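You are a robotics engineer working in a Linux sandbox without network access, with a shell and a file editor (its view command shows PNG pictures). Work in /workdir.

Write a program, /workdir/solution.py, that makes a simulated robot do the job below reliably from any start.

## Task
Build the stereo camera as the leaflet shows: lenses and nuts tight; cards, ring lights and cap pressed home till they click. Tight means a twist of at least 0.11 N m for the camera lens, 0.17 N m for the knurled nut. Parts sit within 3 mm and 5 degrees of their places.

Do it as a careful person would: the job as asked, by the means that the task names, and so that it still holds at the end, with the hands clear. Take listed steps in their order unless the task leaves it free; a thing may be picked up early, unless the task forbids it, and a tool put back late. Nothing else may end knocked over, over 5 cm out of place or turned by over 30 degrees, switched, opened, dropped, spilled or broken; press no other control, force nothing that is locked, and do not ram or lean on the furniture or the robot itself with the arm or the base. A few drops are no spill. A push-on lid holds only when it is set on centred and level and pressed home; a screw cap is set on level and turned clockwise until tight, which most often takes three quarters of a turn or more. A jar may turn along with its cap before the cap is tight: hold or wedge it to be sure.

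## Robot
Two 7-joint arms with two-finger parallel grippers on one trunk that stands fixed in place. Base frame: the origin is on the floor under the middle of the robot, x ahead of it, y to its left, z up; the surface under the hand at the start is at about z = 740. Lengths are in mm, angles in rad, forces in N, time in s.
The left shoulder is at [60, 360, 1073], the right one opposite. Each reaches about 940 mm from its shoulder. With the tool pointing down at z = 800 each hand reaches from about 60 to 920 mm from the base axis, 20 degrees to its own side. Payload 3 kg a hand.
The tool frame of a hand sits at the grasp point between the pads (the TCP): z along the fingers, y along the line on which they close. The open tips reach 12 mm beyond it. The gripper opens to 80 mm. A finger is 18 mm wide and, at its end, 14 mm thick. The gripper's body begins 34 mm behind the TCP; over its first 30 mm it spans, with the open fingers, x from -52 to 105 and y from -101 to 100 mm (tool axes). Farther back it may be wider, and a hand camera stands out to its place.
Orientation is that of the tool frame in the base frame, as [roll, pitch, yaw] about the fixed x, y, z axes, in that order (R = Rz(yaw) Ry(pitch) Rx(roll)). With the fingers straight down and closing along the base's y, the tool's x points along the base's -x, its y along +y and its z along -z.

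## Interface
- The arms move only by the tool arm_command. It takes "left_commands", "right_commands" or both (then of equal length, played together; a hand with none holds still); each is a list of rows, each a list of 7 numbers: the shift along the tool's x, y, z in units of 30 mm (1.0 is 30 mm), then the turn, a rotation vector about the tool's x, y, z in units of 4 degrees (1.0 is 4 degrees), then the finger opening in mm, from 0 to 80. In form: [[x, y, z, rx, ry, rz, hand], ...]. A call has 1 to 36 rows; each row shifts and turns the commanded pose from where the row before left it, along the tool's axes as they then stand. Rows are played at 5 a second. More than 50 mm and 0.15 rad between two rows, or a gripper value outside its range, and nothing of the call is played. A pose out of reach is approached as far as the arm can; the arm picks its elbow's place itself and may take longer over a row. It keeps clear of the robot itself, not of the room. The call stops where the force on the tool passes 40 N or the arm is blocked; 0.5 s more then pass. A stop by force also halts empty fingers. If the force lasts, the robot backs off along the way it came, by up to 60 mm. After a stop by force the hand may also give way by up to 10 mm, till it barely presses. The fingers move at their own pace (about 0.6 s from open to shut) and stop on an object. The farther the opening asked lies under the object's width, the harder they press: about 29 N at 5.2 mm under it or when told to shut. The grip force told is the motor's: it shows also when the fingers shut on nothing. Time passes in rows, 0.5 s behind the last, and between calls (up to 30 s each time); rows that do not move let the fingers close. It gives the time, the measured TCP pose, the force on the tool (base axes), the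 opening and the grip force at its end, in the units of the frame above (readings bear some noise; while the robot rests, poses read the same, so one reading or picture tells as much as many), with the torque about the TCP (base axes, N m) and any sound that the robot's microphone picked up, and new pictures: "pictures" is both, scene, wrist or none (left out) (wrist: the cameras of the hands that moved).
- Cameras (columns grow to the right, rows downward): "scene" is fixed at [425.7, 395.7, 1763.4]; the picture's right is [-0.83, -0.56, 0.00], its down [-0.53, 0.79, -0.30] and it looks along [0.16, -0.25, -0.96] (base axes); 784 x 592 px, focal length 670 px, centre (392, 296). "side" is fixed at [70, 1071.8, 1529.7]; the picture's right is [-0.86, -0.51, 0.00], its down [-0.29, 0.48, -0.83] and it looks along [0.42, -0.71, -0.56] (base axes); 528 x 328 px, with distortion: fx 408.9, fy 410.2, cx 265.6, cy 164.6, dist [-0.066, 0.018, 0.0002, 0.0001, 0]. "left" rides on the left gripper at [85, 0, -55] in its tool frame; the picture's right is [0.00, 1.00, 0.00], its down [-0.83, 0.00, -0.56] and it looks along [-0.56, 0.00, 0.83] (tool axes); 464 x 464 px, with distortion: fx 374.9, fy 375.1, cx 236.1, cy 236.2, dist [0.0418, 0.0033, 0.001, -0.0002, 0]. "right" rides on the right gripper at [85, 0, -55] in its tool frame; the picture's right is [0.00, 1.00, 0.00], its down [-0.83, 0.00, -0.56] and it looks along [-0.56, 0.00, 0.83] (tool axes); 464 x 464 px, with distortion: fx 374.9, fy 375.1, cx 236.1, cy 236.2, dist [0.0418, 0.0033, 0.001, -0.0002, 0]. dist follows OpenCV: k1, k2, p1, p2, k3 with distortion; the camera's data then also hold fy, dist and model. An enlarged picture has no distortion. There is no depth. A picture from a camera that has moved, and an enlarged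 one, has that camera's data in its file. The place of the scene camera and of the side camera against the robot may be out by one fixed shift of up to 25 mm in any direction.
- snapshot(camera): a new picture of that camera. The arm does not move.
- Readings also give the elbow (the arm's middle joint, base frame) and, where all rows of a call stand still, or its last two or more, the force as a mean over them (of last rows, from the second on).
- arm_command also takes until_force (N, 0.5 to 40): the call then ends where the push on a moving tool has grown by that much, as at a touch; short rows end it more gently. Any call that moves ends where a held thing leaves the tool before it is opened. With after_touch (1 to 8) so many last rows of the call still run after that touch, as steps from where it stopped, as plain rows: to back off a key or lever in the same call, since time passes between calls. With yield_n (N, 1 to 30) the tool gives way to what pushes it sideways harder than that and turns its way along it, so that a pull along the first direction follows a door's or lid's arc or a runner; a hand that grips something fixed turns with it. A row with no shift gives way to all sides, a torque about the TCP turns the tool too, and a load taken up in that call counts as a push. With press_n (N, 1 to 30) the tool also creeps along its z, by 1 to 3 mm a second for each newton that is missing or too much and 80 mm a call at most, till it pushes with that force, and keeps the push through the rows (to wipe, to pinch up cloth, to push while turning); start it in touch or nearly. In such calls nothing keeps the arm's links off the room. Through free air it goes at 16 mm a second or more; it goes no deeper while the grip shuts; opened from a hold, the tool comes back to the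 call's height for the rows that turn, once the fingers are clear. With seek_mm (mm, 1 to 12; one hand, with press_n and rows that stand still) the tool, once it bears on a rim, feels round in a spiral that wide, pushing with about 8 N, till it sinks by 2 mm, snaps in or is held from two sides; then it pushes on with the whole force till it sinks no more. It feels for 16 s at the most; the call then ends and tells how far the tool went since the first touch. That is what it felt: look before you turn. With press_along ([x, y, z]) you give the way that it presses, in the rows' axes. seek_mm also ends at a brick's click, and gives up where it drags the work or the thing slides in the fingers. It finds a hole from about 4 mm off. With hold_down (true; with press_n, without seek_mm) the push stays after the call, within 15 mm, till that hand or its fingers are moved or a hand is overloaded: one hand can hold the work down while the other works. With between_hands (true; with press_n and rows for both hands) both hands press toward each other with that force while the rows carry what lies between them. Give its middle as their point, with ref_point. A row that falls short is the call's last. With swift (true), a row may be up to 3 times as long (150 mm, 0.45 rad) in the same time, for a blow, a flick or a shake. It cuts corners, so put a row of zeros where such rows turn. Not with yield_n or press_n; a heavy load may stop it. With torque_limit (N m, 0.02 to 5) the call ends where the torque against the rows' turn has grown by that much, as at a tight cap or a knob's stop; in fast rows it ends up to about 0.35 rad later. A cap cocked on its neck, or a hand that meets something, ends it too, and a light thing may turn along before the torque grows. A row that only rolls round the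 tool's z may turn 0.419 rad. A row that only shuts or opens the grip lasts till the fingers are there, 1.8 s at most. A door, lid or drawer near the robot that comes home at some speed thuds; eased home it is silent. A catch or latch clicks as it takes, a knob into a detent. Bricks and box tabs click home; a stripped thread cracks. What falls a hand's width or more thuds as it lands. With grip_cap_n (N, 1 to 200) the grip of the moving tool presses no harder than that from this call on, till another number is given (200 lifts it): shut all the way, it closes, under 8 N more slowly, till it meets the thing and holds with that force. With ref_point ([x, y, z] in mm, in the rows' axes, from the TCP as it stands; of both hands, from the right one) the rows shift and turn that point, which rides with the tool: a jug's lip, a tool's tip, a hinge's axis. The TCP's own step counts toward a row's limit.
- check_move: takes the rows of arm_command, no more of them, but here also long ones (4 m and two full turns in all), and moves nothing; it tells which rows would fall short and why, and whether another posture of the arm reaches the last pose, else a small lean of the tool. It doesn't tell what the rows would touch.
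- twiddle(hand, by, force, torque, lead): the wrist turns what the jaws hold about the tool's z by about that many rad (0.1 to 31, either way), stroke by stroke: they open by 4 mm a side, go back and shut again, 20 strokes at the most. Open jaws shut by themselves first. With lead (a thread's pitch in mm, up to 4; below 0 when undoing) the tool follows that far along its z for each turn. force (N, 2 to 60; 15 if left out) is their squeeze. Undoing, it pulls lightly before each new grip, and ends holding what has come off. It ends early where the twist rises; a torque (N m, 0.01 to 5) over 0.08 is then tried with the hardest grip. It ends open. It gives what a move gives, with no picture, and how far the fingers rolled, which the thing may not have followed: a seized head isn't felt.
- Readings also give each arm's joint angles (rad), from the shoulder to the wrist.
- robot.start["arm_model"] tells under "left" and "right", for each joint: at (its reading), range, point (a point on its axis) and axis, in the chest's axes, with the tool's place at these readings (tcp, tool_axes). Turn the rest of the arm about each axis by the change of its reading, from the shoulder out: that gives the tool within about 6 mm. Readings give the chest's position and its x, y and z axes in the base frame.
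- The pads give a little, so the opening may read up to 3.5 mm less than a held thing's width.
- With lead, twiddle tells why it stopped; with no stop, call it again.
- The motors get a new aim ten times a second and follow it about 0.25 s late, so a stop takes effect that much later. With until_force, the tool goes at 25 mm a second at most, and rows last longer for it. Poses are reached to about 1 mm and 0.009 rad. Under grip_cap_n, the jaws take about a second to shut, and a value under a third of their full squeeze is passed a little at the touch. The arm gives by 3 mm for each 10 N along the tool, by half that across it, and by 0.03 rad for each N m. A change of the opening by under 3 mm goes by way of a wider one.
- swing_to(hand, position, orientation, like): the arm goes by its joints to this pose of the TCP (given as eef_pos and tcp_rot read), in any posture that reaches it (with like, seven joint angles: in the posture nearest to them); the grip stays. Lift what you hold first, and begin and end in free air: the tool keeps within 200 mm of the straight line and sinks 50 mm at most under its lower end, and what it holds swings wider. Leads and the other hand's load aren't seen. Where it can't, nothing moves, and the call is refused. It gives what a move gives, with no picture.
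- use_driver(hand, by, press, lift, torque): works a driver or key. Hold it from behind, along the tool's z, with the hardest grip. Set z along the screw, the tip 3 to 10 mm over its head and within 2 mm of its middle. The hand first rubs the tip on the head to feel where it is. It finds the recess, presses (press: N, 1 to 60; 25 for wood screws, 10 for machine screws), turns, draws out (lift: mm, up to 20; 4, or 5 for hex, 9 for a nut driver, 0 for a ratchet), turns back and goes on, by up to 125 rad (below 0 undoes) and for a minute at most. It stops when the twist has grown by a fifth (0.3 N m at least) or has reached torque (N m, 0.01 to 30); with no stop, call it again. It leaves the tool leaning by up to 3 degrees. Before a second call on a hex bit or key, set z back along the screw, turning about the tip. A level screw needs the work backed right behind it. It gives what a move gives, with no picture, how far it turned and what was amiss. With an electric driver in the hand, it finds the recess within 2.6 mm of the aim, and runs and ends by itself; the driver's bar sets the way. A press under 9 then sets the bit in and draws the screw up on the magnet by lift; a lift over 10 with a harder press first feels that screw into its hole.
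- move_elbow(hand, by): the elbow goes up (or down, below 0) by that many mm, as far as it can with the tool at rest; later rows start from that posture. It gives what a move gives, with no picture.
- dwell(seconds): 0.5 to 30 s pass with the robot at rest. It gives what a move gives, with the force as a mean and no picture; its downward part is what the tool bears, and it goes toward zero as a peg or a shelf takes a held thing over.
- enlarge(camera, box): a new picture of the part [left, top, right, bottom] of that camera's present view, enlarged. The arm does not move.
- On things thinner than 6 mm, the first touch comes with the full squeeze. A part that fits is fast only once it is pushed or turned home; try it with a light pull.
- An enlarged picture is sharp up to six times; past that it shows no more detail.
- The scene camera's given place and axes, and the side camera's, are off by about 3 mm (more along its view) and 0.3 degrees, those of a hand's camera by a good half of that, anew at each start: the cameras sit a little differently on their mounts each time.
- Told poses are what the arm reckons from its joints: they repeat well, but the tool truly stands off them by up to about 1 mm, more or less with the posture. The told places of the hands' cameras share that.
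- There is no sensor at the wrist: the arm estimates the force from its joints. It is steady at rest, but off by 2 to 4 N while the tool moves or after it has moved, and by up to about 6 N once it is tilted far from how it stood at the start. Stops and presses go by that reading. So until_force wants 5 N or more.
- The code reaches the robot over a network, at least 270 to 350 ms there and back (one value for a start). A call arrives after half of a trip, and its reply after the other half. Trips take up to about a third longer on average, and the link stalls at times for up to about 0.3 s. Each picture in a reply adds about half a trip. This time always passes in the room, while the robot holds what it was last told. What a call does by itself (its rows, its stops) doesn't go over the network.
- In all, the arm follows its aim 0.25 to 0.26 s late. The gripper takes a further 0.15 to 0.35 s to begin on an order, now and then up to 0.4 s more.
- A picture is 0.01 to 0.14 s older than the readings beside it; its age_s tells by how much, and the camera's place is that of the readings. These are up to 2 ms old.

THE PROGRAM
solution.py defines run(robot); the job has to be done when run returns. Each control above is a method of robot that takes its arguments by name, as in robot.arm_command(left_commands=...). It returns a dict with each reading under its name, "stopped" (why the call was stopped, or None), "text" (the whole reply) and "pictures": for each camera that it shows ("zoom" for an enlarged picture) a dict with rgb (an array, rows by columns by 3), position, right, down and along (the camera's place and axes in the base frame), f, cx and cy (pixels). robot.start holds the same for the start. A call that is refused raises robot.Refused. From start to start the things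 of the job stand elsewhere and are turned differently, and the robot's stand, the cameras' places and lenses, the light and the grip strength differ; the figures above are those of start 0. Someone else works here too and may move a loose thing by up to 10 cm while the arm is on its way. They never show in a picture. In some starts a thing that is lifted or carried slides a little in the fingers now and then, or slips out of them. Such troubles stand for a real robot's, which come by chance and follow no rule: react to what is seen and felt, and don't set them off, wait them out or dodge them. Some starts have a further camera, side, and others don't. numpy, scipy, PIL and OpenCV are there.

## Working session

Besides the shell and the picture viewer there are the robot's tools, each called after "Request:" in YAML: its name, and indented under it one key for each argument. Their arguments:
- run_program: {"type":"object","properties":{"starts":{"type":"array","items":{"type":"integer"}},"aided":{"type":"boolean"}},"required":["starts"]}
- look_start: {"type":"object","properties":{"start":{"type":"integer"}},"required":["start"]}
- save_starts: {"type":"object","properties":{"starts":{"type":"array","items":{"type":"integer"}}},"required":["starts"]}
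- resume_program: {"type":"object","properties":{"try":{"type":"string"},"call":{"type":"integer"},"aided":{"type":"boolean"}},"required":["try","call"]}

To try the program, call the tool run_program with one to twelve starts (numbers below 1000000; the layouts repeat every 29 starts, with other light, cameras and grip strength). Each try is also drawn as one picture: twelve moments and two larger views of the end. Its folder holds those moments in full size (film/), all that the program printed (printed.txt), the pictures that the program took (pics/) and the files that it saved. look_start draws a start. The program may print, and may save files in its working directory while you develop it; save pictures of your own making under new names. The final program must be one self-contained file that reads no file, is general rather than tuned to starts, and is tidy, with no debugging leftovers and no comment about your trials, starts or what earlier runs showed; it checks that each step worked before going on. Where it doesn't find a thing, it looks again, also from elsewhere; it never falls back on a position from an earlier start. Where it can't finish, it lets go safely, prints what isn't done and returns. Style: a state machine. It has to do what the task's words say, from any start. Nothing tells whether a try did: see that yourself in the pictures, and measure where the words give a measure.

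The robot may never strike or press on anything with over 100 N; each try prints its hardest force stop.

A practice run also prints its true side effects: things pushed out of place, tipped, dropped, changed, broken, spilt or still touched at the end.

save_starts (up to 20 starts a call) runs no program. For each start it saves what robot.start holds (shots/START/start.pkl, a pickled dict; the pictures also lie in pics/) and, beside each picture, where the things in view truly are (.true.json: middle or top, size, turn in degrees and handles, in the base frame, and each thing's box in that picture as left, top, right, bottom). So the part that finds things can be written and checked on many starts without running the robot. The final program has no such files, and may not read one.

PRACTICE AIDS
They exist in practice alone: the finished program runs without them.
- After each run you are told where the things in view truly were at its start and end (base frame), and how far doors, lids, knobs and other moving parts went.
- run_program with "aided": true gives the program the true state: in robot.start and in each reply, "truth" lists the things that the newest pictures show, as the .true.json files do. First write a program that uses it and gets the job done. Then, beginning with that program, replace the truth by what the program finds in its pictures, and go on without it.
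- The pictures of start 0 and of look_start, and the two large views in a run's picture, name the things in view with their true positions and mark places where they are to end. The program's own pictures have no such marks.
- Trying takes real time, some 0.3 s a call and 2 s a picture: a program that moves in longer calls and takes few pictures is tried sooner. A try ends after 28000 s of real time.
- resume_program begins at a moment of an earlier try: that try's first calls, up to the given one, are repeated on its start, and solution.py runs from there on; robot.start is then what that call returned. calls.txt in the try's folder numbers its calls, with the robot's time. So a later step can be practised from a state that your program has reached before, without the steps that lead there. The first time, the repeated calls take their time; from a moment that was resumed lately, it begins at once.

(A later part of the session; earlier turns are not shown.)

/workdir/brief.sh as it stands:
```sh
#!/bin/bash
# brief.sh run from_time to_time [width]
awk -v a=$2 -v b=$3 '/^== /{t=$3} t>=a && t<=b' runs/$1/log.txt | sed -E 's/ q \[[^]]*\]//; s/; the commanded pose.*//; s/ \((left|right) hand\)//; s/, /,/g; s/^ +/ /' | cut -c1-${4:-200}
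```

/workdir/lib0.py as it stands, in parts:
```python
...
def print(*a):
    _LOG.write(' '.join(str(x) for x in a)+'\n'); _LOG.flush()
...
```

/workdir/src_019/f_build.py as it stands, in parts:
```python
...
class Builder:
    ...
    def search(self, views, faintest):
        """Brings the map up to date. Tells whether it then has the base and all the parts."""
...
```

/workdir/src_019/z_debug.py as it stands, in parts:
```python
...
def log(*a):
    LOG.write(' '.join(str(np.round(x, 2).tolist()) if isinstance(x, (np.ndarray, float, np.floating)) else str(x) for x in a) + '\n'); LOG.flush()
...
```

Request:
run_program:
  starts: [1,3,8,9,13,15]
  aided: true

```text
start 1: the program ran to its end; ended at 898 s after 350 calls; force stops 0; side effects: none; picture: runs/023_start1/film.png
truly, at the start (base frame, mm): camera base middle [579.0, 223.0, 752.0], turned -87.0 degrees; camera cube middle [739.0, 367.0, 759.0], turned 5.0 degrees; camera cube middle [534.0, 567.0, 759.0], turned 133.0 degrees; pattern projector middle [539.0, 668.0, 771.0], turned 151.0 degrees; camera hood middle [720.0, 2.0, 782.0], turned -91.0 degrees; lens filter middle [818.0, 131.0, 747.0], turned -40.0 degrees; lens filter middle [519.0, -41.0, 747.0], turned -117.0 degrees; image card middle [725.0, 460.0, 769.0], turned -90.0 degrees; power card middle [725.0, 520.0, 769.0], turned -90.0 degrees; camera lens middle [826.0, 33.0, 755.0], turned 159.0 degrees; camera lens middle [456.0, 168.0, 755.0], turned 81.0 degrees; knurled nut middle [484.0, 420.0, 748.0], turned 57.0 degrees; ring light middle [782.0, -244.0, 749.0], turned -115.0 degrees; knurled nut middle [694.0, 584.0, 748.0], turned 165.0 degrees; ring light middle [523.0, -132.0, 749.0], turned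 70.0 degrees; projector cap middle [705.0, -215.0, 747.0], turned 65.0 degrees
truly, at the end (base frame, mm): camera base middle [579.0, 223.0, 752.0], turned -87.0 degrees; camera cube middle [740.0, 368.0, 759.0], turned 5.0 degrees; camera cube middle [532.0, 570.0, 759.0], turned 134.0 degrees; pattern projector middle [505.0, 625.0, 757.0], turned 146.0 degrees; camera hood middle [720.0, 2.0, 782.0], turned -91.0 degrees; lens filter middle [818.0, 131.0, 747.0], turned -40.0 degrees; lens filter middle [519.0, -41.0, 747.0], turned -117.0 degrees; image card middle [725.0, 460.0, 769.0], turned -90.0 degrees; power card middle [725.0, 520.0, 769.0], turned -90.0 degrees; camera lens middle [826.0, 33.0, 755.0], turned 159.0 degrees; camera lens middle [454.0, 169.0, 758.0], turned 72.0 degrees; knurled nut middle [484.0, 420.0, 748.0], turned 57.0 degrees; ring light middle [782.0, -244.0, 749.0], turned -115.0 degrees; knurled nut middle [695.0, 583.0, 748.0], turned 169.0 degrees; ring light middle [523.0, -132.0, 749.0], turned 70.0 degrees; projector cap middle [705.0, -215.0, 747.0], turned 65.0 degrees

start 3: the simulator could not run this start; take another

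start 8: the simulator could not run this start; take another

start 9: the program ran to its end; ended at 894 s after 352 calls; force stops 0; side effects: none; picture: runs/023_start9/film.png
truly, at the start (base frame, mm): camera base middle [727.0, 103.0, 752.0], turned -89.0 degrees; camera cube middle [509.0, 408.0, 759.0], turned 62.0 degrees; camera cube middle [635.0, 236.0, 759.0], turned 81.0 degrees; pattern projector middle [568.0, 277.0, 771.0], turned 129.0 degrees; camera hood middle [870.0, 221.0, 782.0], turned -95.0 degrees; lens filter middle [755.0, -116.0, 747.0], turned 58.0 degrees; lens filter middle [665.0, -158.0, 747.0], turned -170.0 degrees; image card middle [775.0, 410.0, 769.0], turned -90.0 degrees; power card middle [775.0, 470.0, 769.0], turned -90.0 degrees; camera lens middle [548.0, -296.0, 755.0], turned 178.0 degrees; camera lens middle [806.0, 12.0, 755.0], turned 153.0 degrees; knurled nut middle [523.0, 500.0, 748.0], turned 107.0 degrees; ring light middle [563.0, 49.0, 749.0], turned -155.0 degrees; knurled nut middle [714.0, 326.0, 748.0], turned -62.0 degrees; ring light middle [591.0, -121.0, 749.0], turned -137.0 degrees; projector cap middle [686.0, -280.0, 747.0], turned -56.0 degrees
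truly, at the end (base frame, mm): camera base middle [727.0, 103.0, 752.0], turned -89.0 degrees; camera cube middle [592.0, 382.0, 759.0], turned 64.0 degrees; camera cube middle [658.0, 234.0, 755.0], turned 99.0 degrees; pattern projector middle [566.0, 348.0, 757.0], turned -171.0 degrees; camera hood middle [870.0, 221.0, 782.0], turned -95.0 degrees; lens filter middle [756.0, -116.0, 747.0], turned 58.0 degrees; lens filter middle [665.0, -158.0, 747.0], turned -170.0 degrees; image card middle [775.0, 410.0, 769.0], turned -90.0 degrees; power card middle [775.0, 470.0, 769.0], turned -90.0 degrees; camera lens middle [115.0, -144.0, 61.0], turned -26.0 degrees; camera lens middle [806.0, 12.0, 755.0], turned 153.0 degrees; knurled nut middle [523.0, 500.0, 748.0], turned 107.0 degrees; ring light middle [563.0, 49.0, 749.0], turned -155.0 degrees; knurled nut middle [714.0, 326.0, 748.0], turned -62.0 degrees; ring light middle [591.0, -121.0, 749.0], turned -137.0 degrees; projector cap middle [686.0, -279.0, 747.0], turned -52.0 degrees

start 13: the program ran to its end; ended at 892 s after 355 calls; force stops 0; side effects: none; picture: runs/023_start13/film.png
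truly, at the start (base frame, mm): camera base middle [588.0, 37.0, 752.0], turned -73.0 degrees; camera cube middle [533.0, 345.0, 759.0], turned -87.0 degrees; camera cube middle [819.0, 274.0, 759.0], turned -100.0 degrees; pattern projector middle [714.0, 124.0, 771.0], turned -157.0 degrees; camera hood middle [776.0, 54.0, 782.0], turned -90.0 degrees; lens filter middle [726.0, -139.0, 747.0], turned 22.0 degrees; lens filter middle [556.0, -443.0, 747.0], turned 48.0 degrees; image card middle [725.0, 310.0, 769.0], turned -90.0 degrees; power card middle [725.0, 370.0, 769.0], turned -90.0 degrees; camera lens middle [468.0, 58.0, 755.0], turned 142.0 degrees; camera lens middle [600.0, -178.0, 755.0], turned 15.0 degrees; knurled nut middle [643.0, 283.0, 748.0], turned -122.0 degrees; ring light middle [543.0, -297.0, 749.0], turned -143.0 degrees; knurled nut middle [574.0, 242.0, 748.0], turned 130.0 degrees; ring light middle [715.0, -352.0, 749.0], turned -94.0 degrees; projector cap middle [786.0, -146.0, 747.0], turned 147.0 degrees
truly, at the end (base frame, mm): camera base middle [588.0, 37.0, 752.0], turned -73.0 degrees; camera cube middle [554.0, 283.0, 755.0], turned -131.0 degrees; camera cube middle [819.0, 274.0, 759.0], turned -100.0 degrees; pattern projector middle [714.0, 124.0, 771.0], turned -157.0 degrees; camera hood middle [776.0, 54.0, 782.0], turned -90.0 degrees; lens filter middle [726.0, -139.0, 747.0], turned 22.0 degrees; lens filter middle [556.0, -443.0, 747.0], turned 48.0 degrees; image card middle [725.0, 310.0, 769.0], turned -90.0 degrees; power card middle [725.0, 370.0, 769.0], turned -90.0 degrees; camera lens middle [472.0, 56.0, 755.0], turned 139.0 degrees; camera lens middle [601.0, -102.0, 767.0], turned 13.0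 degrees; knurled nut middle [642.0, 283.0, 748.0], turned -127.0 degrees; ring light middle [543.0, -297.0, 749.0], turned -144.0 degrees; knurled nut middle [574.0, 242.0, 748.0], turned 130.0 degrees; ring light middle [579.0, -337.0, 758.0], turned -29.0 degrees; projector cap middle [786.0, -146.0, 747.0], turned 147.0 degrees

start 15: the program ran to its end; ended at 906 s after 358 calls; force stops 0; side effects: none; picture: runs/023_start15/film.png
truly, at the start (base frame, mm): camera base middle [685.0, 78.0, 752.0], turned 92.0 degrees; camera cube middle [845.0, 264.0, 759.0], turned -154.0 degrees; camera cube middle [606.0, 180.0, 759.0], turned 22.0 degrees; pattern projector middle [652.0, 351.0, 771.0], turned 61.0 degrees; camera hood middle [867.0, -53.0, 782.0], turned 91.0 degrees; lens filter middle [678.0, -312.0, 747.0], turned -87.0 degrees; lens filter middle [750.0, -248.0, 747.0], turned 61.0 degrees; image card middle [775.0, 260.0, 769.0], turned -90.0 degrees; power card middle [775.0, 320.0, 769.0], turned -90.0 degrees; camera lens middle [550.0, 30.0, 755.0], turned 160.0 degrees; camera lens middle [621.0, -269.0, 755.0], turned 93.0 degrees; knurled nut middle [722.0, 418.0, 748.0], turned 136.0 degrees; ring light middle [627.0, -452.0, 749.0], turned 102.0 degrees; knurled nut middle [528.0, 95.0, 748.0], turned 125.0 degrees; ring light middle [779.0, -105.0, 749.0], turned -10.0 degrees; projector cap middle [667.0, -168.0, 747.0], turned 155.0 degrees
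truly, at the end (base frame, mm): camera base middle [685.0, 78.0, 752.0], turned 92.0 degrees; camera cube middle [845.0, 264.0, 759.0], turned -154.0 degrees; camera cube middle [653.0, 220.0, 767.0], turned -11.0 degrees; pattern projector middle [652.0, 352.0, 771.0], turned 61.0 degrees; camera hood middle [867.0, -53.0, 782.0], turned 91.0 degrees; lens filter middle [678.0, -312.0, 747.0], turned -87.0 degrees; lens filter middle [752.0, -247.0, 747.0], turned 62.0 degrees; image card middle [775.0, 260.0, 769.0], turned -90.0 degrees; power card middle [775.0, 320.0, 769.0], turned -90.0 degrees; camera lens middle [533.0, -76.0, 755.0], turned 29.0 degrees; camera lens middle [615.0, -264.0, 755.0], turned 73.0 degrees; knurled nut middle [722.0, 418.0, 748.0], turned 136.0 degrees; ring light middle [627.0, -452.0, 749.0], turned 102.0 degrees; knurled nut middle [528.0, 95.0, 748.0], turned 125.0 degrees; ring light middle [779.0, -105.0, 749.0], turned -10.0 degrees; projector cap middle [667.0, -168.0, 747.0], turned 155.0 degrees
```

```bash
cd /workdir; grep -h "^R lost" runs/023_*/log.txt | sort -k4,4 -k3,3 | cut -c1-140; grep -h "^R held" runs/023_*/log.txt | awk '{u=$(NF-3); n[u]++; f[u]+=$(NF-2); if ($NF>3) s[u]=s[u]" "$NF} END{for (u in n) print u, n[u], f[u]/n[u], "slides", s[u]}'; ls runs/023_start3 runs/023_start8
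```

```text
R lost cube 2.6 12.0 n 17 gone hand [-1.0, 0.0, 94.0] [(62, 90)]
R lost lens 2.6 11.3 n 13 eft_the_tool hand [-12.0, 92.0, 95.0] [(1, 0)]
R lost lens 2.6 9.4 n 52 eft_the_tool hand [-1.0, 0.0, 96.0] [(76, 0)]
R lost projector 2.6 12.8 n 52 eft_the_tool hand [-19.0, -96.0, 95.0] [(0, 0)]
R lost projector 2.6 13.7 n 15 er_the_stop) hand [0.0, 0.0, 15.0] [(1, 0)]
R lost cube 5.2 20.0 n 59 eft_the_tool hand [-12.0, -45.0, 95.0] [(153, 0), (23, 90)]
R lost lens 5.2 15.9 n 21 eft_the_tool hand [-26.0, 37.0, 96.0] [(30, 90)]
R lost lens 5.2 17.6 n 22 eft_the_tool hand [34.0, -63.0, 95.0] [(3, 40)]
R lost lens 5.2 18.0 n 22 eft_the_tool hand [0.0, -2.0, 96.0] [(1, 0)]
R lost lens 5.2 22.8 n 62 eft_the_tool hand [-10.0, 100.0, 95.0] [(9, 90)]
R lost lens 5.2 23.6 n 2 eft_the_tool hand [-0.0, -1.0, 95.0] [(107, 180)]
R lost nut 5.2 18.3 n 63 eft_the_tool hand [-5.0, -20.0, 95.0] [(1, 0)]
R lost projector 5.2 17.1 n 19 eft_the_tool hand [5.0, -37.0, 96.0] [(55, 90)]
R lost cube 9.0 26.8 n 0 missed hand [0.0, -0.0, 0.0] [(89, 0)]
R lost cube 9.0 30.6 n 11 _the_fingers hand [28.0, -95.0, 95.0] [(65, 90)]
R lost lens 9.0 31.8 n 26 _the_fingers hand [0.0, 12.0, 95.0] [(0, 0)]
R lost lens 9.0 33.9 n 5 _the_fingers hand [14.0, 52.0, 95.0] [(459, 180)]
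R lost lens 9.0 34.3 n 22 _the_fingers hand [28.0, 87.0, 94.0] [(26, 40)]
R lost projector 9.0 34.4 n 18 _the_fingers hand [16.0, -90.0, 95.0] [(71, 90)]
R lost ring light 9.0 31.0 n 54 _the_fingers hand [-3.0, 6.0, 95.0] [(137, 159)]
9.0 96 30.9417 slides  3.62 4.1
5.2 85 20.1529 slides  21.9 6.3 3.7
2.6 105 10.9038 slides 
runs/023_start3:
log.txt
pics
printed.txt
solution.py

runs/023_start8:
log.txt
pics
printed.txt
solution.py
```

```bash
cd /workdir && for s in 3 8; do tail -3 runs/023_start$s/log.txt | cut -c1-250; cat runs/023_start$s/printed.txt | tail -3; done; ./brief.sh 019_start15 290 330 220 | grep -v "fit " | tail -32
```

```text
   . 148 359.5 l 16  [492.2, 385.0, 872.3] F [-0.9, -1.3, 0.1] Tz 0.01 w 33.8 27.7 q [-0.3, 0.0, 0.3, 2.6, -0.0, 0.5, -0.0] ['stops so far: 1, the hardest at 40 N']
   . 149 361.0 l 3  [492.7, 384.4, 805.5] F [-1.3, -3.0, -0.5] Tz -0.04 w 33.8 27.4 q [-0.3, 0.3, 0.2, 2.6, -0.2, 0.3, 0.1] ['stops so far: 1, the hardest at 40 N']
   . 150 363.4 l 6 {'until': 7} [493.1, 385.0, 777.1] F [-0.9, -2.2, -0.7] Tz 0.1 w 33.8 27.6 q [-0.3, 0.4, 0.2, 2.6, -0.3, 0.2, 0.2] ['stops so far: 1, the hardest at 40 N', "stopped in row 6 (left hand): force; the commanded pose now lies on the ro
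   . 155 369.5 l 5  [624.2, 347.8, 766.3] F [-0.5, 0.1, 0.7] Tz -0.05 w 42.9 0.1 q [0.1, 0.6, -0.0, 2.2, 0.3, 0.2, -0.6] 
R held cube 2.6 8.4 slid -1.28
   . 156 371.1 l 2 {'grip_': 200} [624.2, 347.9, 766.3] F [-0.2, 0.1, 0.7] Tz -0.09 w 29.6 26.9 q [0.1, 0.6, -0.0, 2.2, 0.3, 0.2, -0.6] 
== choose 298.2 3
 plan left cube step 29.7 [563.81,-76.73,765.0,-88.16,0.0,0.0] -> [685.82,0.52,777.65,-88.26,0.0,0.0] cost 0.05 cpu 0.06
== approach 298.2 3
 . 162 303.5 r 9  [420.3,-570.0,1040.4] F [-0.1,0.6,-0.2] Tz -0.08 w 37.6 0.1 
 . 163 304.5 r 1  [420.4,-569.9,1040.7] F [0.0,0.7,-0.4] Tz -0.1 w 37.6 0.1 
 swing 164 308.8 right [419.6,-570.3,1040.2] [-0.017,-0.408,-0.494,2.531,-0.225,0.986,-0.356] None
 . 165 311.9 l 11  [564.1,-77.5,843.9] F [-1.2,0.5,0.8] Tz 0.06 w 42.9 0.0 
 look 53 [564.1,-77.5,843.9,-88.1,0.11,-0.09]
== grasp 311.9 3
 . 168 314.4 l 3  [564.0,-79.8,798.0] F [-0.9,1.0,1.7] Tz 0.17 w 42.9 0.1 
 . 169 316.6 l 7 {'until': 10} [564.2,-79.0,764.8] F [-0.1,0.1,1.5] Tz 0.14 w 42.9 0.0 
 . 170 318.2 l 2 {'grip_': 200} [564.2,-79.0,764.7] F [-0.6,0.6,2.0] Tz 0.1 w 29.7 29.7 
== carry 318.2 3
 . 171 321.5 l 12  [686.5,1.4,856.5] F [-1.4,-0.5,-0.3] Tz 0.11 w 29.7 30.2 
 look 54 [686.5,1.4,856.5,-87.98,0.0,0.03]
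== set_down 321.5 3
 . 173 324.0 l 4  [687.3,1.3,805.4] F [-0.6,0.4,0.4] Tz 0.1 w 29.7 30.3 
 . 174 325.4 l 3 {'until': 9} [687.6,1.6,793.0] F [-1.0,0.3,0.5] Tz 0.16 w 29.7 29.8 
 . 175 327.5 l 12 {'until': 6} [686.5,1.4,786.7] F [-1.8,0.4,2.1] Tz 0.24 w 29.7 30.0 ["stopped in row 6: force
 . 176 330.3 l 9 {'until': 12} [686.4,0.4,777.0] F [0.7,-2.6,2.0] Tz 0.15 w 29.7 29.8 ["stopped in row 9: force
```

```bash
cd /workdir && ./brief.sh 019_start15 350 400 200 | grep -v "locate_assembly" | sed -n '1,34p'
```

```text
== recover 364.2 4
== carry 364.2 4
 . 192 366.7 l 8  [681.4,150.5,857.3] F [0.0,0.8,-0.1] Tz 0.23 w 29.0 28.1 
 look 58 [681.4,150.5,857.3,-88.22,-10.03,-0.03]
 fit measure_load cube 1 score 0.06 n 221 moved [0.39,-0.04,-0.1] [-0.0,-0.0,-0.04] at [681.05,149.21,831.37] -88.2 truth [682.0,143.0,833.0] yaw 92.0 tilt 0 foot 814.0
 fit measure_load cube 1 score 0.91 n 237 moved [0.34,-8.35,-17.1] [1.7,0.05,0.08] at [681.01,140.9,814.36] -88.1 truth [682.0,143.0,833.0] yaw 92.0 tilt 0 foot 814.0
== set_down 366.7 4
 . 194 369.1 l 3  [681.7,161.4,822.9] F [-0.8,0.2,-0.5] Tz 0.21 w 29.0 28.6 
 . 195 370.5 l 3 {'until': 9} [681.3,161.5,810.8] F [-1.3,0.1,0.2] Tz 0.27 w 29.0 28.6 
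 . 196 373.6 l 12 {'until': 6} [681.7,161.2,795.4] F [-1.3,-0.9,1.8] Tz 0.32 w 29.0 27.8 ["stopped in row 11: force
== fasten 373.6 4
== inspect 373.6 4
 . 197 376.9 l 9  [681.0,150.4,845.9] F [-0.3,0.9,-0.2] Tz 0.12 w 38.1 0.1 
 look 59 [681.0,150.4,845.9,-88.37,-10.08,0.09]
 fit inspect cube 1 score 0.94 n 244 moved [-0.07,-0.0,0.35] [0.0,0.0,0.0] at [680.81,150.84,752.9] 91.9 truth [682.0,152.0,771.0] yaw 92.0 tilt 0 foot 752.0
== tick_off 376.9 4
== choose 376.9 5
 plan right lens step 29.2 [620.31,-271.17,772.5,60.0,0.0,0.0] -> [685.96,0.92,818.04,116.94,0.0,0.0] cost 0.16 cpu 0.13
== approach 376.9 5
 . 199 380.9 l 9  [421.2,570.8,1040.2] F [-1.0,0.0,0.7] Tz 0.04 w 38.1 0.1 
 . 200 383.2 r 7  [619.9,-270.7,844.0] F [0.0,0.1,1.0] Tz 0.07 w 42.7 0.0 
 look 60 [619.9,-270.7,844.0,59.91,0.06,-0.03]
 fit approach lens 1 score 0.98 n 176 moved [-0.05,1.85,0.0] [0.0,0.0,0.0] at [620.26,-269.32,740.0] 0.0 truth [621.0,-269.0,755.0] yaw 93.0 tilt 0 foot 740.0
== grasp 383.2 5
 . 203 385.9 r 4  [621.0,-269.4,791.5] F [0.0,0.1,0.5] Tz -0.06 w 42.7 0.0 
 . 204 387.5 r 4 {'until': 10} [620.8,-269.0,772.3] F [-1.4,0.5,1.6] Tz -0.03 w 42.7 0.0 
 . 205 389.6 r 2 {'grip_': 200} [620.7,-269.0,772.4] F [-1.2,0.6,1.7] Tz -0.01 w 28.6 30.4 
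== carry 389.6 5
 . 206 393.7 r 16  [685.8,1.1,864.7] F [-1.6,-0.8,0.4] Tz 0.03 w 28.6 29.7 
 look 61 [685.8,1.1,864.7,116.92,-0.17,-0.02]
 fit measure_load lens 1 score 0.51 n 136 moved [-0.18,-0.11,-0.01] [-0.01,-0.01,0.0] at [685.59,1.08,832.19] 56.9 truth [686.0,1.0,848.0] yaw 150.0 tilt 0 foot 832.0
 fit measure_load lens 1 score 0.61 n 136 moved [-0.71,1.14,-3.17] [-2.79,-1.42,-0.0] at [685.06,2.33,829.03] 56.9 truth [686.0,1.0,848.0] yaw 150.0 tilt 0 foot 832.0
== set_down 393.7 5
 . 208 395.9 r 2  [687.8,0.3,844.9] F [-0.4,-1.2,0.7] Tz 0.01 w 28.6 30.2 
```

```bash
cd /workdir && n=$(grep -n "plan left nut step" runs/019_start15/log.txt | head -1 | cut -d: -f1); sed -n "$((n+8)),$((n+40))p" runs/019_start15/log.txt | sed -E 's/ q \[[^]]*\]//; s/; the commanded pose.*//; s/ \((left|right) hand\)//; s/, /,/g; s/^ +/ /' | cut -c1-200; python sd.py 019 nut | cut -c1-170
```

```text
== grasp 820.7 9
 . 307 823.3 l 4  [723.3,415.5,777.0] F [-1.2,0.0,1.2] Tz -0.05 w 37.0 0.1 
 . 308 825.0 l 4 {'until': 10} [723.5,415.8,758.8] F [-0.5,1.1,1.5] Tz 0.05 w 37.0 0.1 
 . 309 826.8 l 2 {'grip_': 200} [723.6,415.7,758.5] F [-1.0,1.2,1.5] Tz 0.02 w 24.2 29.9 
== carry 826.8 9
 . 310 830.3 l 13  [683.7,220.4,854.6] F [-0.5,1.7,-0.1] Tz 0.01 w 23.5 29.9 
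 look 76 [683.7,220.4,854.6,-52.42,-26.59,0.18]
 fit measure_load nut 1 score 0.49 n 53 moved [-0.44,0.01,-0.32] [-0.0,-0.0,0.0] at [683.41,220.3,837.05] -42.4 truth [683.0,221.0,844.0] yaw 83.0 tilt 2 foot 835.0
 fit measure_load nut 1 score 0.53 n 32 moved [-0.49,0.12,-0.74] [0.86,0.67,-0.0] at [683.36,220.42,836.63] -42.4 truth [683.0,221.0,844.0] yaw 83.0 tilt 2 foot 835.0
 fit locate_assembly base 10 score 0.78 n 393 moved [2.57,-4.4,0.0] [0.0,0.0,0.45] at [687.73,75.9,739.91] 90.5 truth [686.0,78.0,752.0] yaw 90.0 tilt 0 foot 740.0
 fit locate_assembly base 10 score 0.77 n 394 moved [0.1,-0.12,-0.18] [0.0,0.0,0.0] at [687.82,75.78,739.72] 90.5 truth [686.0,78.0,752.0] yaw 90.0 tilt 0 foot 740.0
== set_down 830.3 9
 . 312 833.3 l 4  [686.6,216.5,801.4] F [-1.3,1.1,-0.4] Tz 0.04 w 23.5 29.9 
 . 313 834.7 l 3 {'until': 9} [686.7,216.4,788.8] F [-0.3,1.3,0.4] Tz 0.09 w 23.5 30.5 
 . 314 836.9 l 8 {'until': 6} [686.7,217.1,781.5] F [-0.3,1.4,0.8] Tz 0.19 w 23.5 30.0 ["stopped in row 7: force
 . 315 838.6 l 4 {'until': 12} [686.7,217.1,781.5] F [-0.2,1.5,0.9] Tz 0.23 w 23.5 29.8 ["stopped in row 4: force
 . 316 855.9 l 3 {'press': 9,'seek_': 3} [683.0,214.4,781.2] F [3.9,-5.9,6.4] Tz -0.03 w 23.8 30.8 ['the left tool went since the first touch: [-3.7,-2.8,-0.3]']
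== fasten 855.9 9
== start_thread 855.9 9
 . 317 859.1 l 12 {'press': 4} [680.6,216.0,781.2] F [0.2,-0.5,3.5] Tz 0.1 w 23.8 30.0 
== ratchet 859.1 9
 . 318 861.2 l 2  [681.5,217.7,778.7] F [0.1,1.9,0.8] Tz 0.24 w 32.6 0.1 
 . 319 870.6 l 33  [681.3,214.5,778.7] F [1.4,2.3,0.4] Tz 0.03 w 32.1 0.1 
 . 320 879.9 l 33  [682.0,213.9,779.2] F [1.5,2.5,0.1] Tz 0.25 w 31.9 0.1 
 . 321 889.5 l 33  [681.9,213.6,779.0] F [0.7,1.8,1.2] Tz 0.11 w 32.3 0.0 
 . 322 898.8 l 33  [681.5,212.8,778.6] F [0.4,2.5,0.4] Tz 0.16 w 32.1 0.1 
 . 323 908.7 l 33  [681.7,213.4,778.4] F [0.0,1.6,0.0] Tz 0.11 w 31.9 0.1 
 . 324 918.9 l 33  [681.9,213.1,778.7] F [0.8,2.6,-0.3] Tz 0.22 w 32.6 0.1 
 . 325 928.6 l 33  [682.4,214.0,779.2] F [0.8,3.3,0.1] Tz 0.24 w 32.8 0.1 
 . 326 938.2 l 33  [682.2,213.2,778.9] F [1.0,3.0,0.9] Tz 0.25 w 31.9 0.3 
 . 327 948.1 l 33  [682.0,212.9,778.4] F [2.0,3.1,0.5] Tz 0.04 w 31.9 0.2 
 . 328 949.9 l 5  [682.0,217.5,778.5] F [-1.1,4.3,-1.2] Tz 0.12 w 31.7 0.1 
 . 329 951.6 l 2 {'grip_': 31} [682.2,216.4,778.8] F [-0.5,1.1,-0.6] Tz 0.07 w 0.0 23.3 
start0 r pick 758.2 22.8 load 0.58 [-0.14,-0.22,-0.2] | 0.62 [-1.06,0.93,-0.67] basez  739.89 
        thread 22.6
start0 l pick 756.8 23.0 load 0.67 [0.03,-0.31,0.43] | 0.75 [-0.08,-0.3,0.65] basez  739.31 
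        thread 22.8
start1 l pick 757.0 23.4 load 0.82 [-0.15,-0.4,0.25] | 0.78 [0.09,-0.67,0.16] basez  740.01 
        thread 23.3
start1 r pick 757.2 23.0 load 0.69 [-0.4,0.06,0.36] | 0.70 [-1.07,0.92,0.35] basez  739.52 
        thread 22.8
start11 l pick 756.5 21.5 load 0.25 [0.57,-0.41,0.88] | 0.80 [0.24,-0.24,1.72] basez  739.77 
        thread 21.4
start11 r pick 757.1 23.0 load 0.51 [-0.3,0.14,0.43] | 0.54 [-0.14,0.2,0.85] basez  739.33 
        thread 22.7
start12 l pick 756.9 22.9 load 0.60 [0.27,-0.21,0.45] | 0.70 [0.01,-0.15,0.83] basez  740.32 
        thread 22.7
start15 r pick 757.9 23.0 load 0.58 [0.14,-0.03,-0.09] | 0.65 [-0.34,0.31,-0.23] basez  740.15 
        thread 22.6
start15 l pick 758.5 23.0 23.0 seek22.7 load 0.49 [-0.44,0.01,-0.32] | 0.53 [-0.49,0.12,-0.74] basez  739.72 
        thread 22.7
start2 l pick 756.9 22.9 load 0.83 [0.34,-0.31,0.66] | 0.81 [0.56,-0.65,0.88] basez  740.25 
        thread 22.7
start2 r pick 757.7 22.9 load 0.60 [-0.35,-0.02,0.23] | 0.59 [-0.64,0.54,0.38] basez  739.85 
        thread 22.7
start3 l pick 756.7 23.6 load 0.80 [-0.05,-0.16,0.17] | 0.80 [0.13,-0.5,0.16] basez  740.01 
        thread 23.6
start3 r pick 755.8 25.1 22.8 load 0.23 [-0.06,0.0,0.07] | 0.63 [-1.13,1.33,1.9] basez  739.5 
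        thread 22.7
start4 l pick 757.0 22.9 load 0.61 [0.52,-0.11,0.51] | 0.66 [1.22,-1.09,0.61] basez  740.01 
        thread 22.7
start4 r pick 756.4 22.6 load 0.13 [-0.36,0.3,0.59] | 0.66 [-0.38,0.5,1.44] basez  739.43 
        thread 22.7
start6 r pick 757.6 22.6 load 0.47 [-0.3,-0.02,0.1] | 0.45 [-0.78,0.85,0.81] basez  739.7 
        thread 22.4
start6 l pick 757.0 25.0 24.9 seek22.3 load 0.65 [0.2,-0.41,0.56] | 0.75 [0.37,-0.71,0.78] basez  738.42 
        thread 22.1
start8 l pick 756.2 22.8 load 0.26 [0.22,-0.11,0.18] | 0.75 [0.33,-1.06,1.93] basez  740.43 
        thread 22.4
start8 r pick 757.2 22.7 load 0.56 [-0.32,0.16,0.4] | 0.60 [-0.66,0.7,0.56] basez  739.85 
        thread 22.7
start9 l pick 756.9 22.5 load 0.16 [0.57,-0.23,0.62] | 0.73 [0.83,-0.51,1.37] basez  739.89 
        thread 22.5
start9 r pick 755.9 23.0 load 0.04 [-0.3,0.08,0.31] | 0.56 [0.05,0.12,1.34] basez  739.5 
        thread 22.8
```

```bash
cd /workdir && for f in runs/019_*/log.txt runs/017_*/log.txt; do awk -v f=$f '/^   plan/{p=$3" "$4} /seek_/{s=$0; sub(/.*\] \[/,"",s); getline nx; print f, p, substr(s,1,150), "|", substr(nx,1,40)}' $f; done | sed 's/runs\///; s/\/log.txt//'; cat > sd2.py <<'EOF'
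import re, glob, collections
c = collections.defaultdict(collections.Counter)
for f in sorted(glob.glob('runs/%s*/log.txt' % __import__('sys').argv[1])):
    L = open(f).read().split('\n')
    for i, l in enumerate(L):
        if l.startswith('   plan'): plan = re.search(r'plan \w+ (.*?) (step|relocate|tumble|resume)', l).groups()
        if l.startswith('== set_down') and plan[1] == 'step':
            j = i + 1
            while L[j].startswith('   .'): j += 1
            c[plan[0]][j - i - 1] += 1
for k, v in c.items(): print(k, dict(v))
EOF
python sd2.py 019
```

```text
019_start0 filter step 'the right tool went since the first touch: [-2.7, -1.0, -4.4]'] | == fasten 1240.7 11
019_start12 projector step 'the left tool went since the first touch: [0.2, -1.1, -9.8]', 'stopped in row 3 (left hand): it sank and bears again, or is held from two sides; the  | == fasten 131.5 2
019_start12 cube step 'the left tool went since the first touch: [-0.3, -1.3, -9.8]', 'stopped in row 3 (left hand): it sank and bears again, or is held from two sides; the | == fasten 214.9 4
019_start15 cube step 'the left tool went since the first touch: [-1.0, 7.5, -8.9]', 'stopped in row 3 (left hand): it sank and bears again, or is held from two sides; the  | !! set_down Setback the cube does not go
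019_start15 nut step 'the left tool went since the first touch: [-3.7, -2.8, -0.3]'] | == fasten 855.9 9
019_start15 filter step 'the right tool went since the first touch: [-4.6, 0.0, -4.4]'] | == fasten 1417.2 10
019_start2 filter step 'the right tool went since the first touch: [-2.6, -1.5, -5.2]', 'stopped in row 3 (right hand): it sank and bears again, or is held from two sides; t | == fasten 937.3 11
019_start4 filter step 'the right tool went since the first touch: [-1.0, -1.7, -5.0]', 'stopped in row 3 (right hand): it sank and bears again, or is held from two sides; t | == fasten 774.6 10
019_start6 nut step 'the left tool went since the first touch: [-4.2, -1.8, -2.3]'] | == fasten 718.2 9
019_start6 filter step 'the right tool went since the first touch: [-1.8, -2.3, -3.4]'] | == fasten 1013.1 10
019_start6 filter step 'the left tool went since the first touch: [-0.3, 1.0, -5.6]'] | == fasten 1063.0 11
019_start8 cube step 'the right tool went since the first touch: [-0.2, 1.2, -9.8]', 'stopped in row 3 (right hand): it sank and bears again, or is held from two sides; th | == fasten 234.3 4
019_start8 filter step 'the right tool went since the first touch: [1.0, -1.5, -5.0]', 'stopped in row 3 (right hand): it sank and bears again, or is held from two sides; th | == fasten 850.4 10
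019_start8 ring light 'the right tool went since the first touch: [0.6, 1.0, -3.6]', 'heard: snap', 'stopped in row 3 (right hand): it sank and bears again, or is held from | == fasten 928.2 13
019_start8 cap step 'the right tool went since the first touch: [0.9, 1.4, -5.6]', 'heard: snap', 'stopped in row 3 (right hand): it sank and bears again, or is held from | == fasten 959.6 14
019_start9 green card 'the left tool went since the first touch: [0.3, 0.6, -2.3]'] | !! set_down Setback the green card does 
019_start9 cube step 'the left tool went since the first touch: [-1.7, -1.9, -9.9]', 'stopped in row 3 (left hand): it sank and bears again, or is held from two sides; the | == fasten 384.5 3
019_start9 filter step 'the left tool went since the first touch: [-1.6, 0.8, -4.9]'] | == fasten 1108.6 10
019_start9 filter step 'the right tool went since the first touch: [-3.3, -1.0, -4.9]'] | == fasten 1153.8 11
019_start9 ring light 'the left tool went since the first touch: [0.1, -1.0, -0.7]', 'heard: snap', 'stopped in row 3 (left hand): it sank and bears again, or is held from  | == fasten 1216.1 13
017_start10 filter step    . 255 829.3 r 3 {'press': 9, 'seek_': 3} [589.0, 111.0, 850.8] F [2.7, -0.5, 7.8] Tz -0.02 w 32.1 40.4 ['the right tool went since the first touch: | == release 829.3 10
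017_start10 filter step    . 271 871.9 r 3 {'press': 9, 'seek_': 3} [587.6, -37.7, 849.4] F [6.4, 0.8, 7.6] Tz -0.11 w 32.1 40.0 ['the right tool went since the first touch:  | == release 871.9 11
017_start10 cap step    . 317 955.9 l 3 {'press': 9, 'seek_': 3} [590.0, 36.4, 844.5] F [-0.1, -0.6, 1.2] Tz 0.08 w 29.1 42.0 ['the left tool went since the first touch: [ | == press 955.9 14
017_start11 projector step    . 68 149.2 l 3 {'press': 9, 'seek_': 3} [732.2, 42.9, 791.0] F [-5.4, -5.6, 4.6] Tz 0.44 w 33.8 29.8 ['the left tool went since the first touch: [- | == release 149.2 2
017_start3 cube step    . 113 243.7 l 3 {'press': 9, 'seek_': 3} [580.1, 120.4, 777.3] F [3.5, -2.7, 4.7] Tz -0.14 w 29.6 34.6 ['the left tool went since the first touch:  | == release 243.7 4
017_start9 green card    . 63 137.1 l 3 {'press': 9, 'seek_': 3} [731.4, 139.7, 803.1] F [-3.8, -1.3, 3.6] Tz 0.02 w 9.3 34.3 ['the left tool went since the first touch: [1 | == press 137.1 0
green card {3: 12, 4: 4, 5: 1}
blue card {3: 12}
projector {3: 9, 5: 1, 4: 2}
cube {3: 14, 4: 6, 5: 4, 2: 1}
lens {3: 21, 4: 1}
hood {3: 11}
nut {3: 18, 5: 2, 4: 1}
filter {4: 1, 5: 9, 3: 10}
ring light {3: 10, 4: 8, 5: 2}
cap {3: 5, 4: 4, 5: 1}
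```

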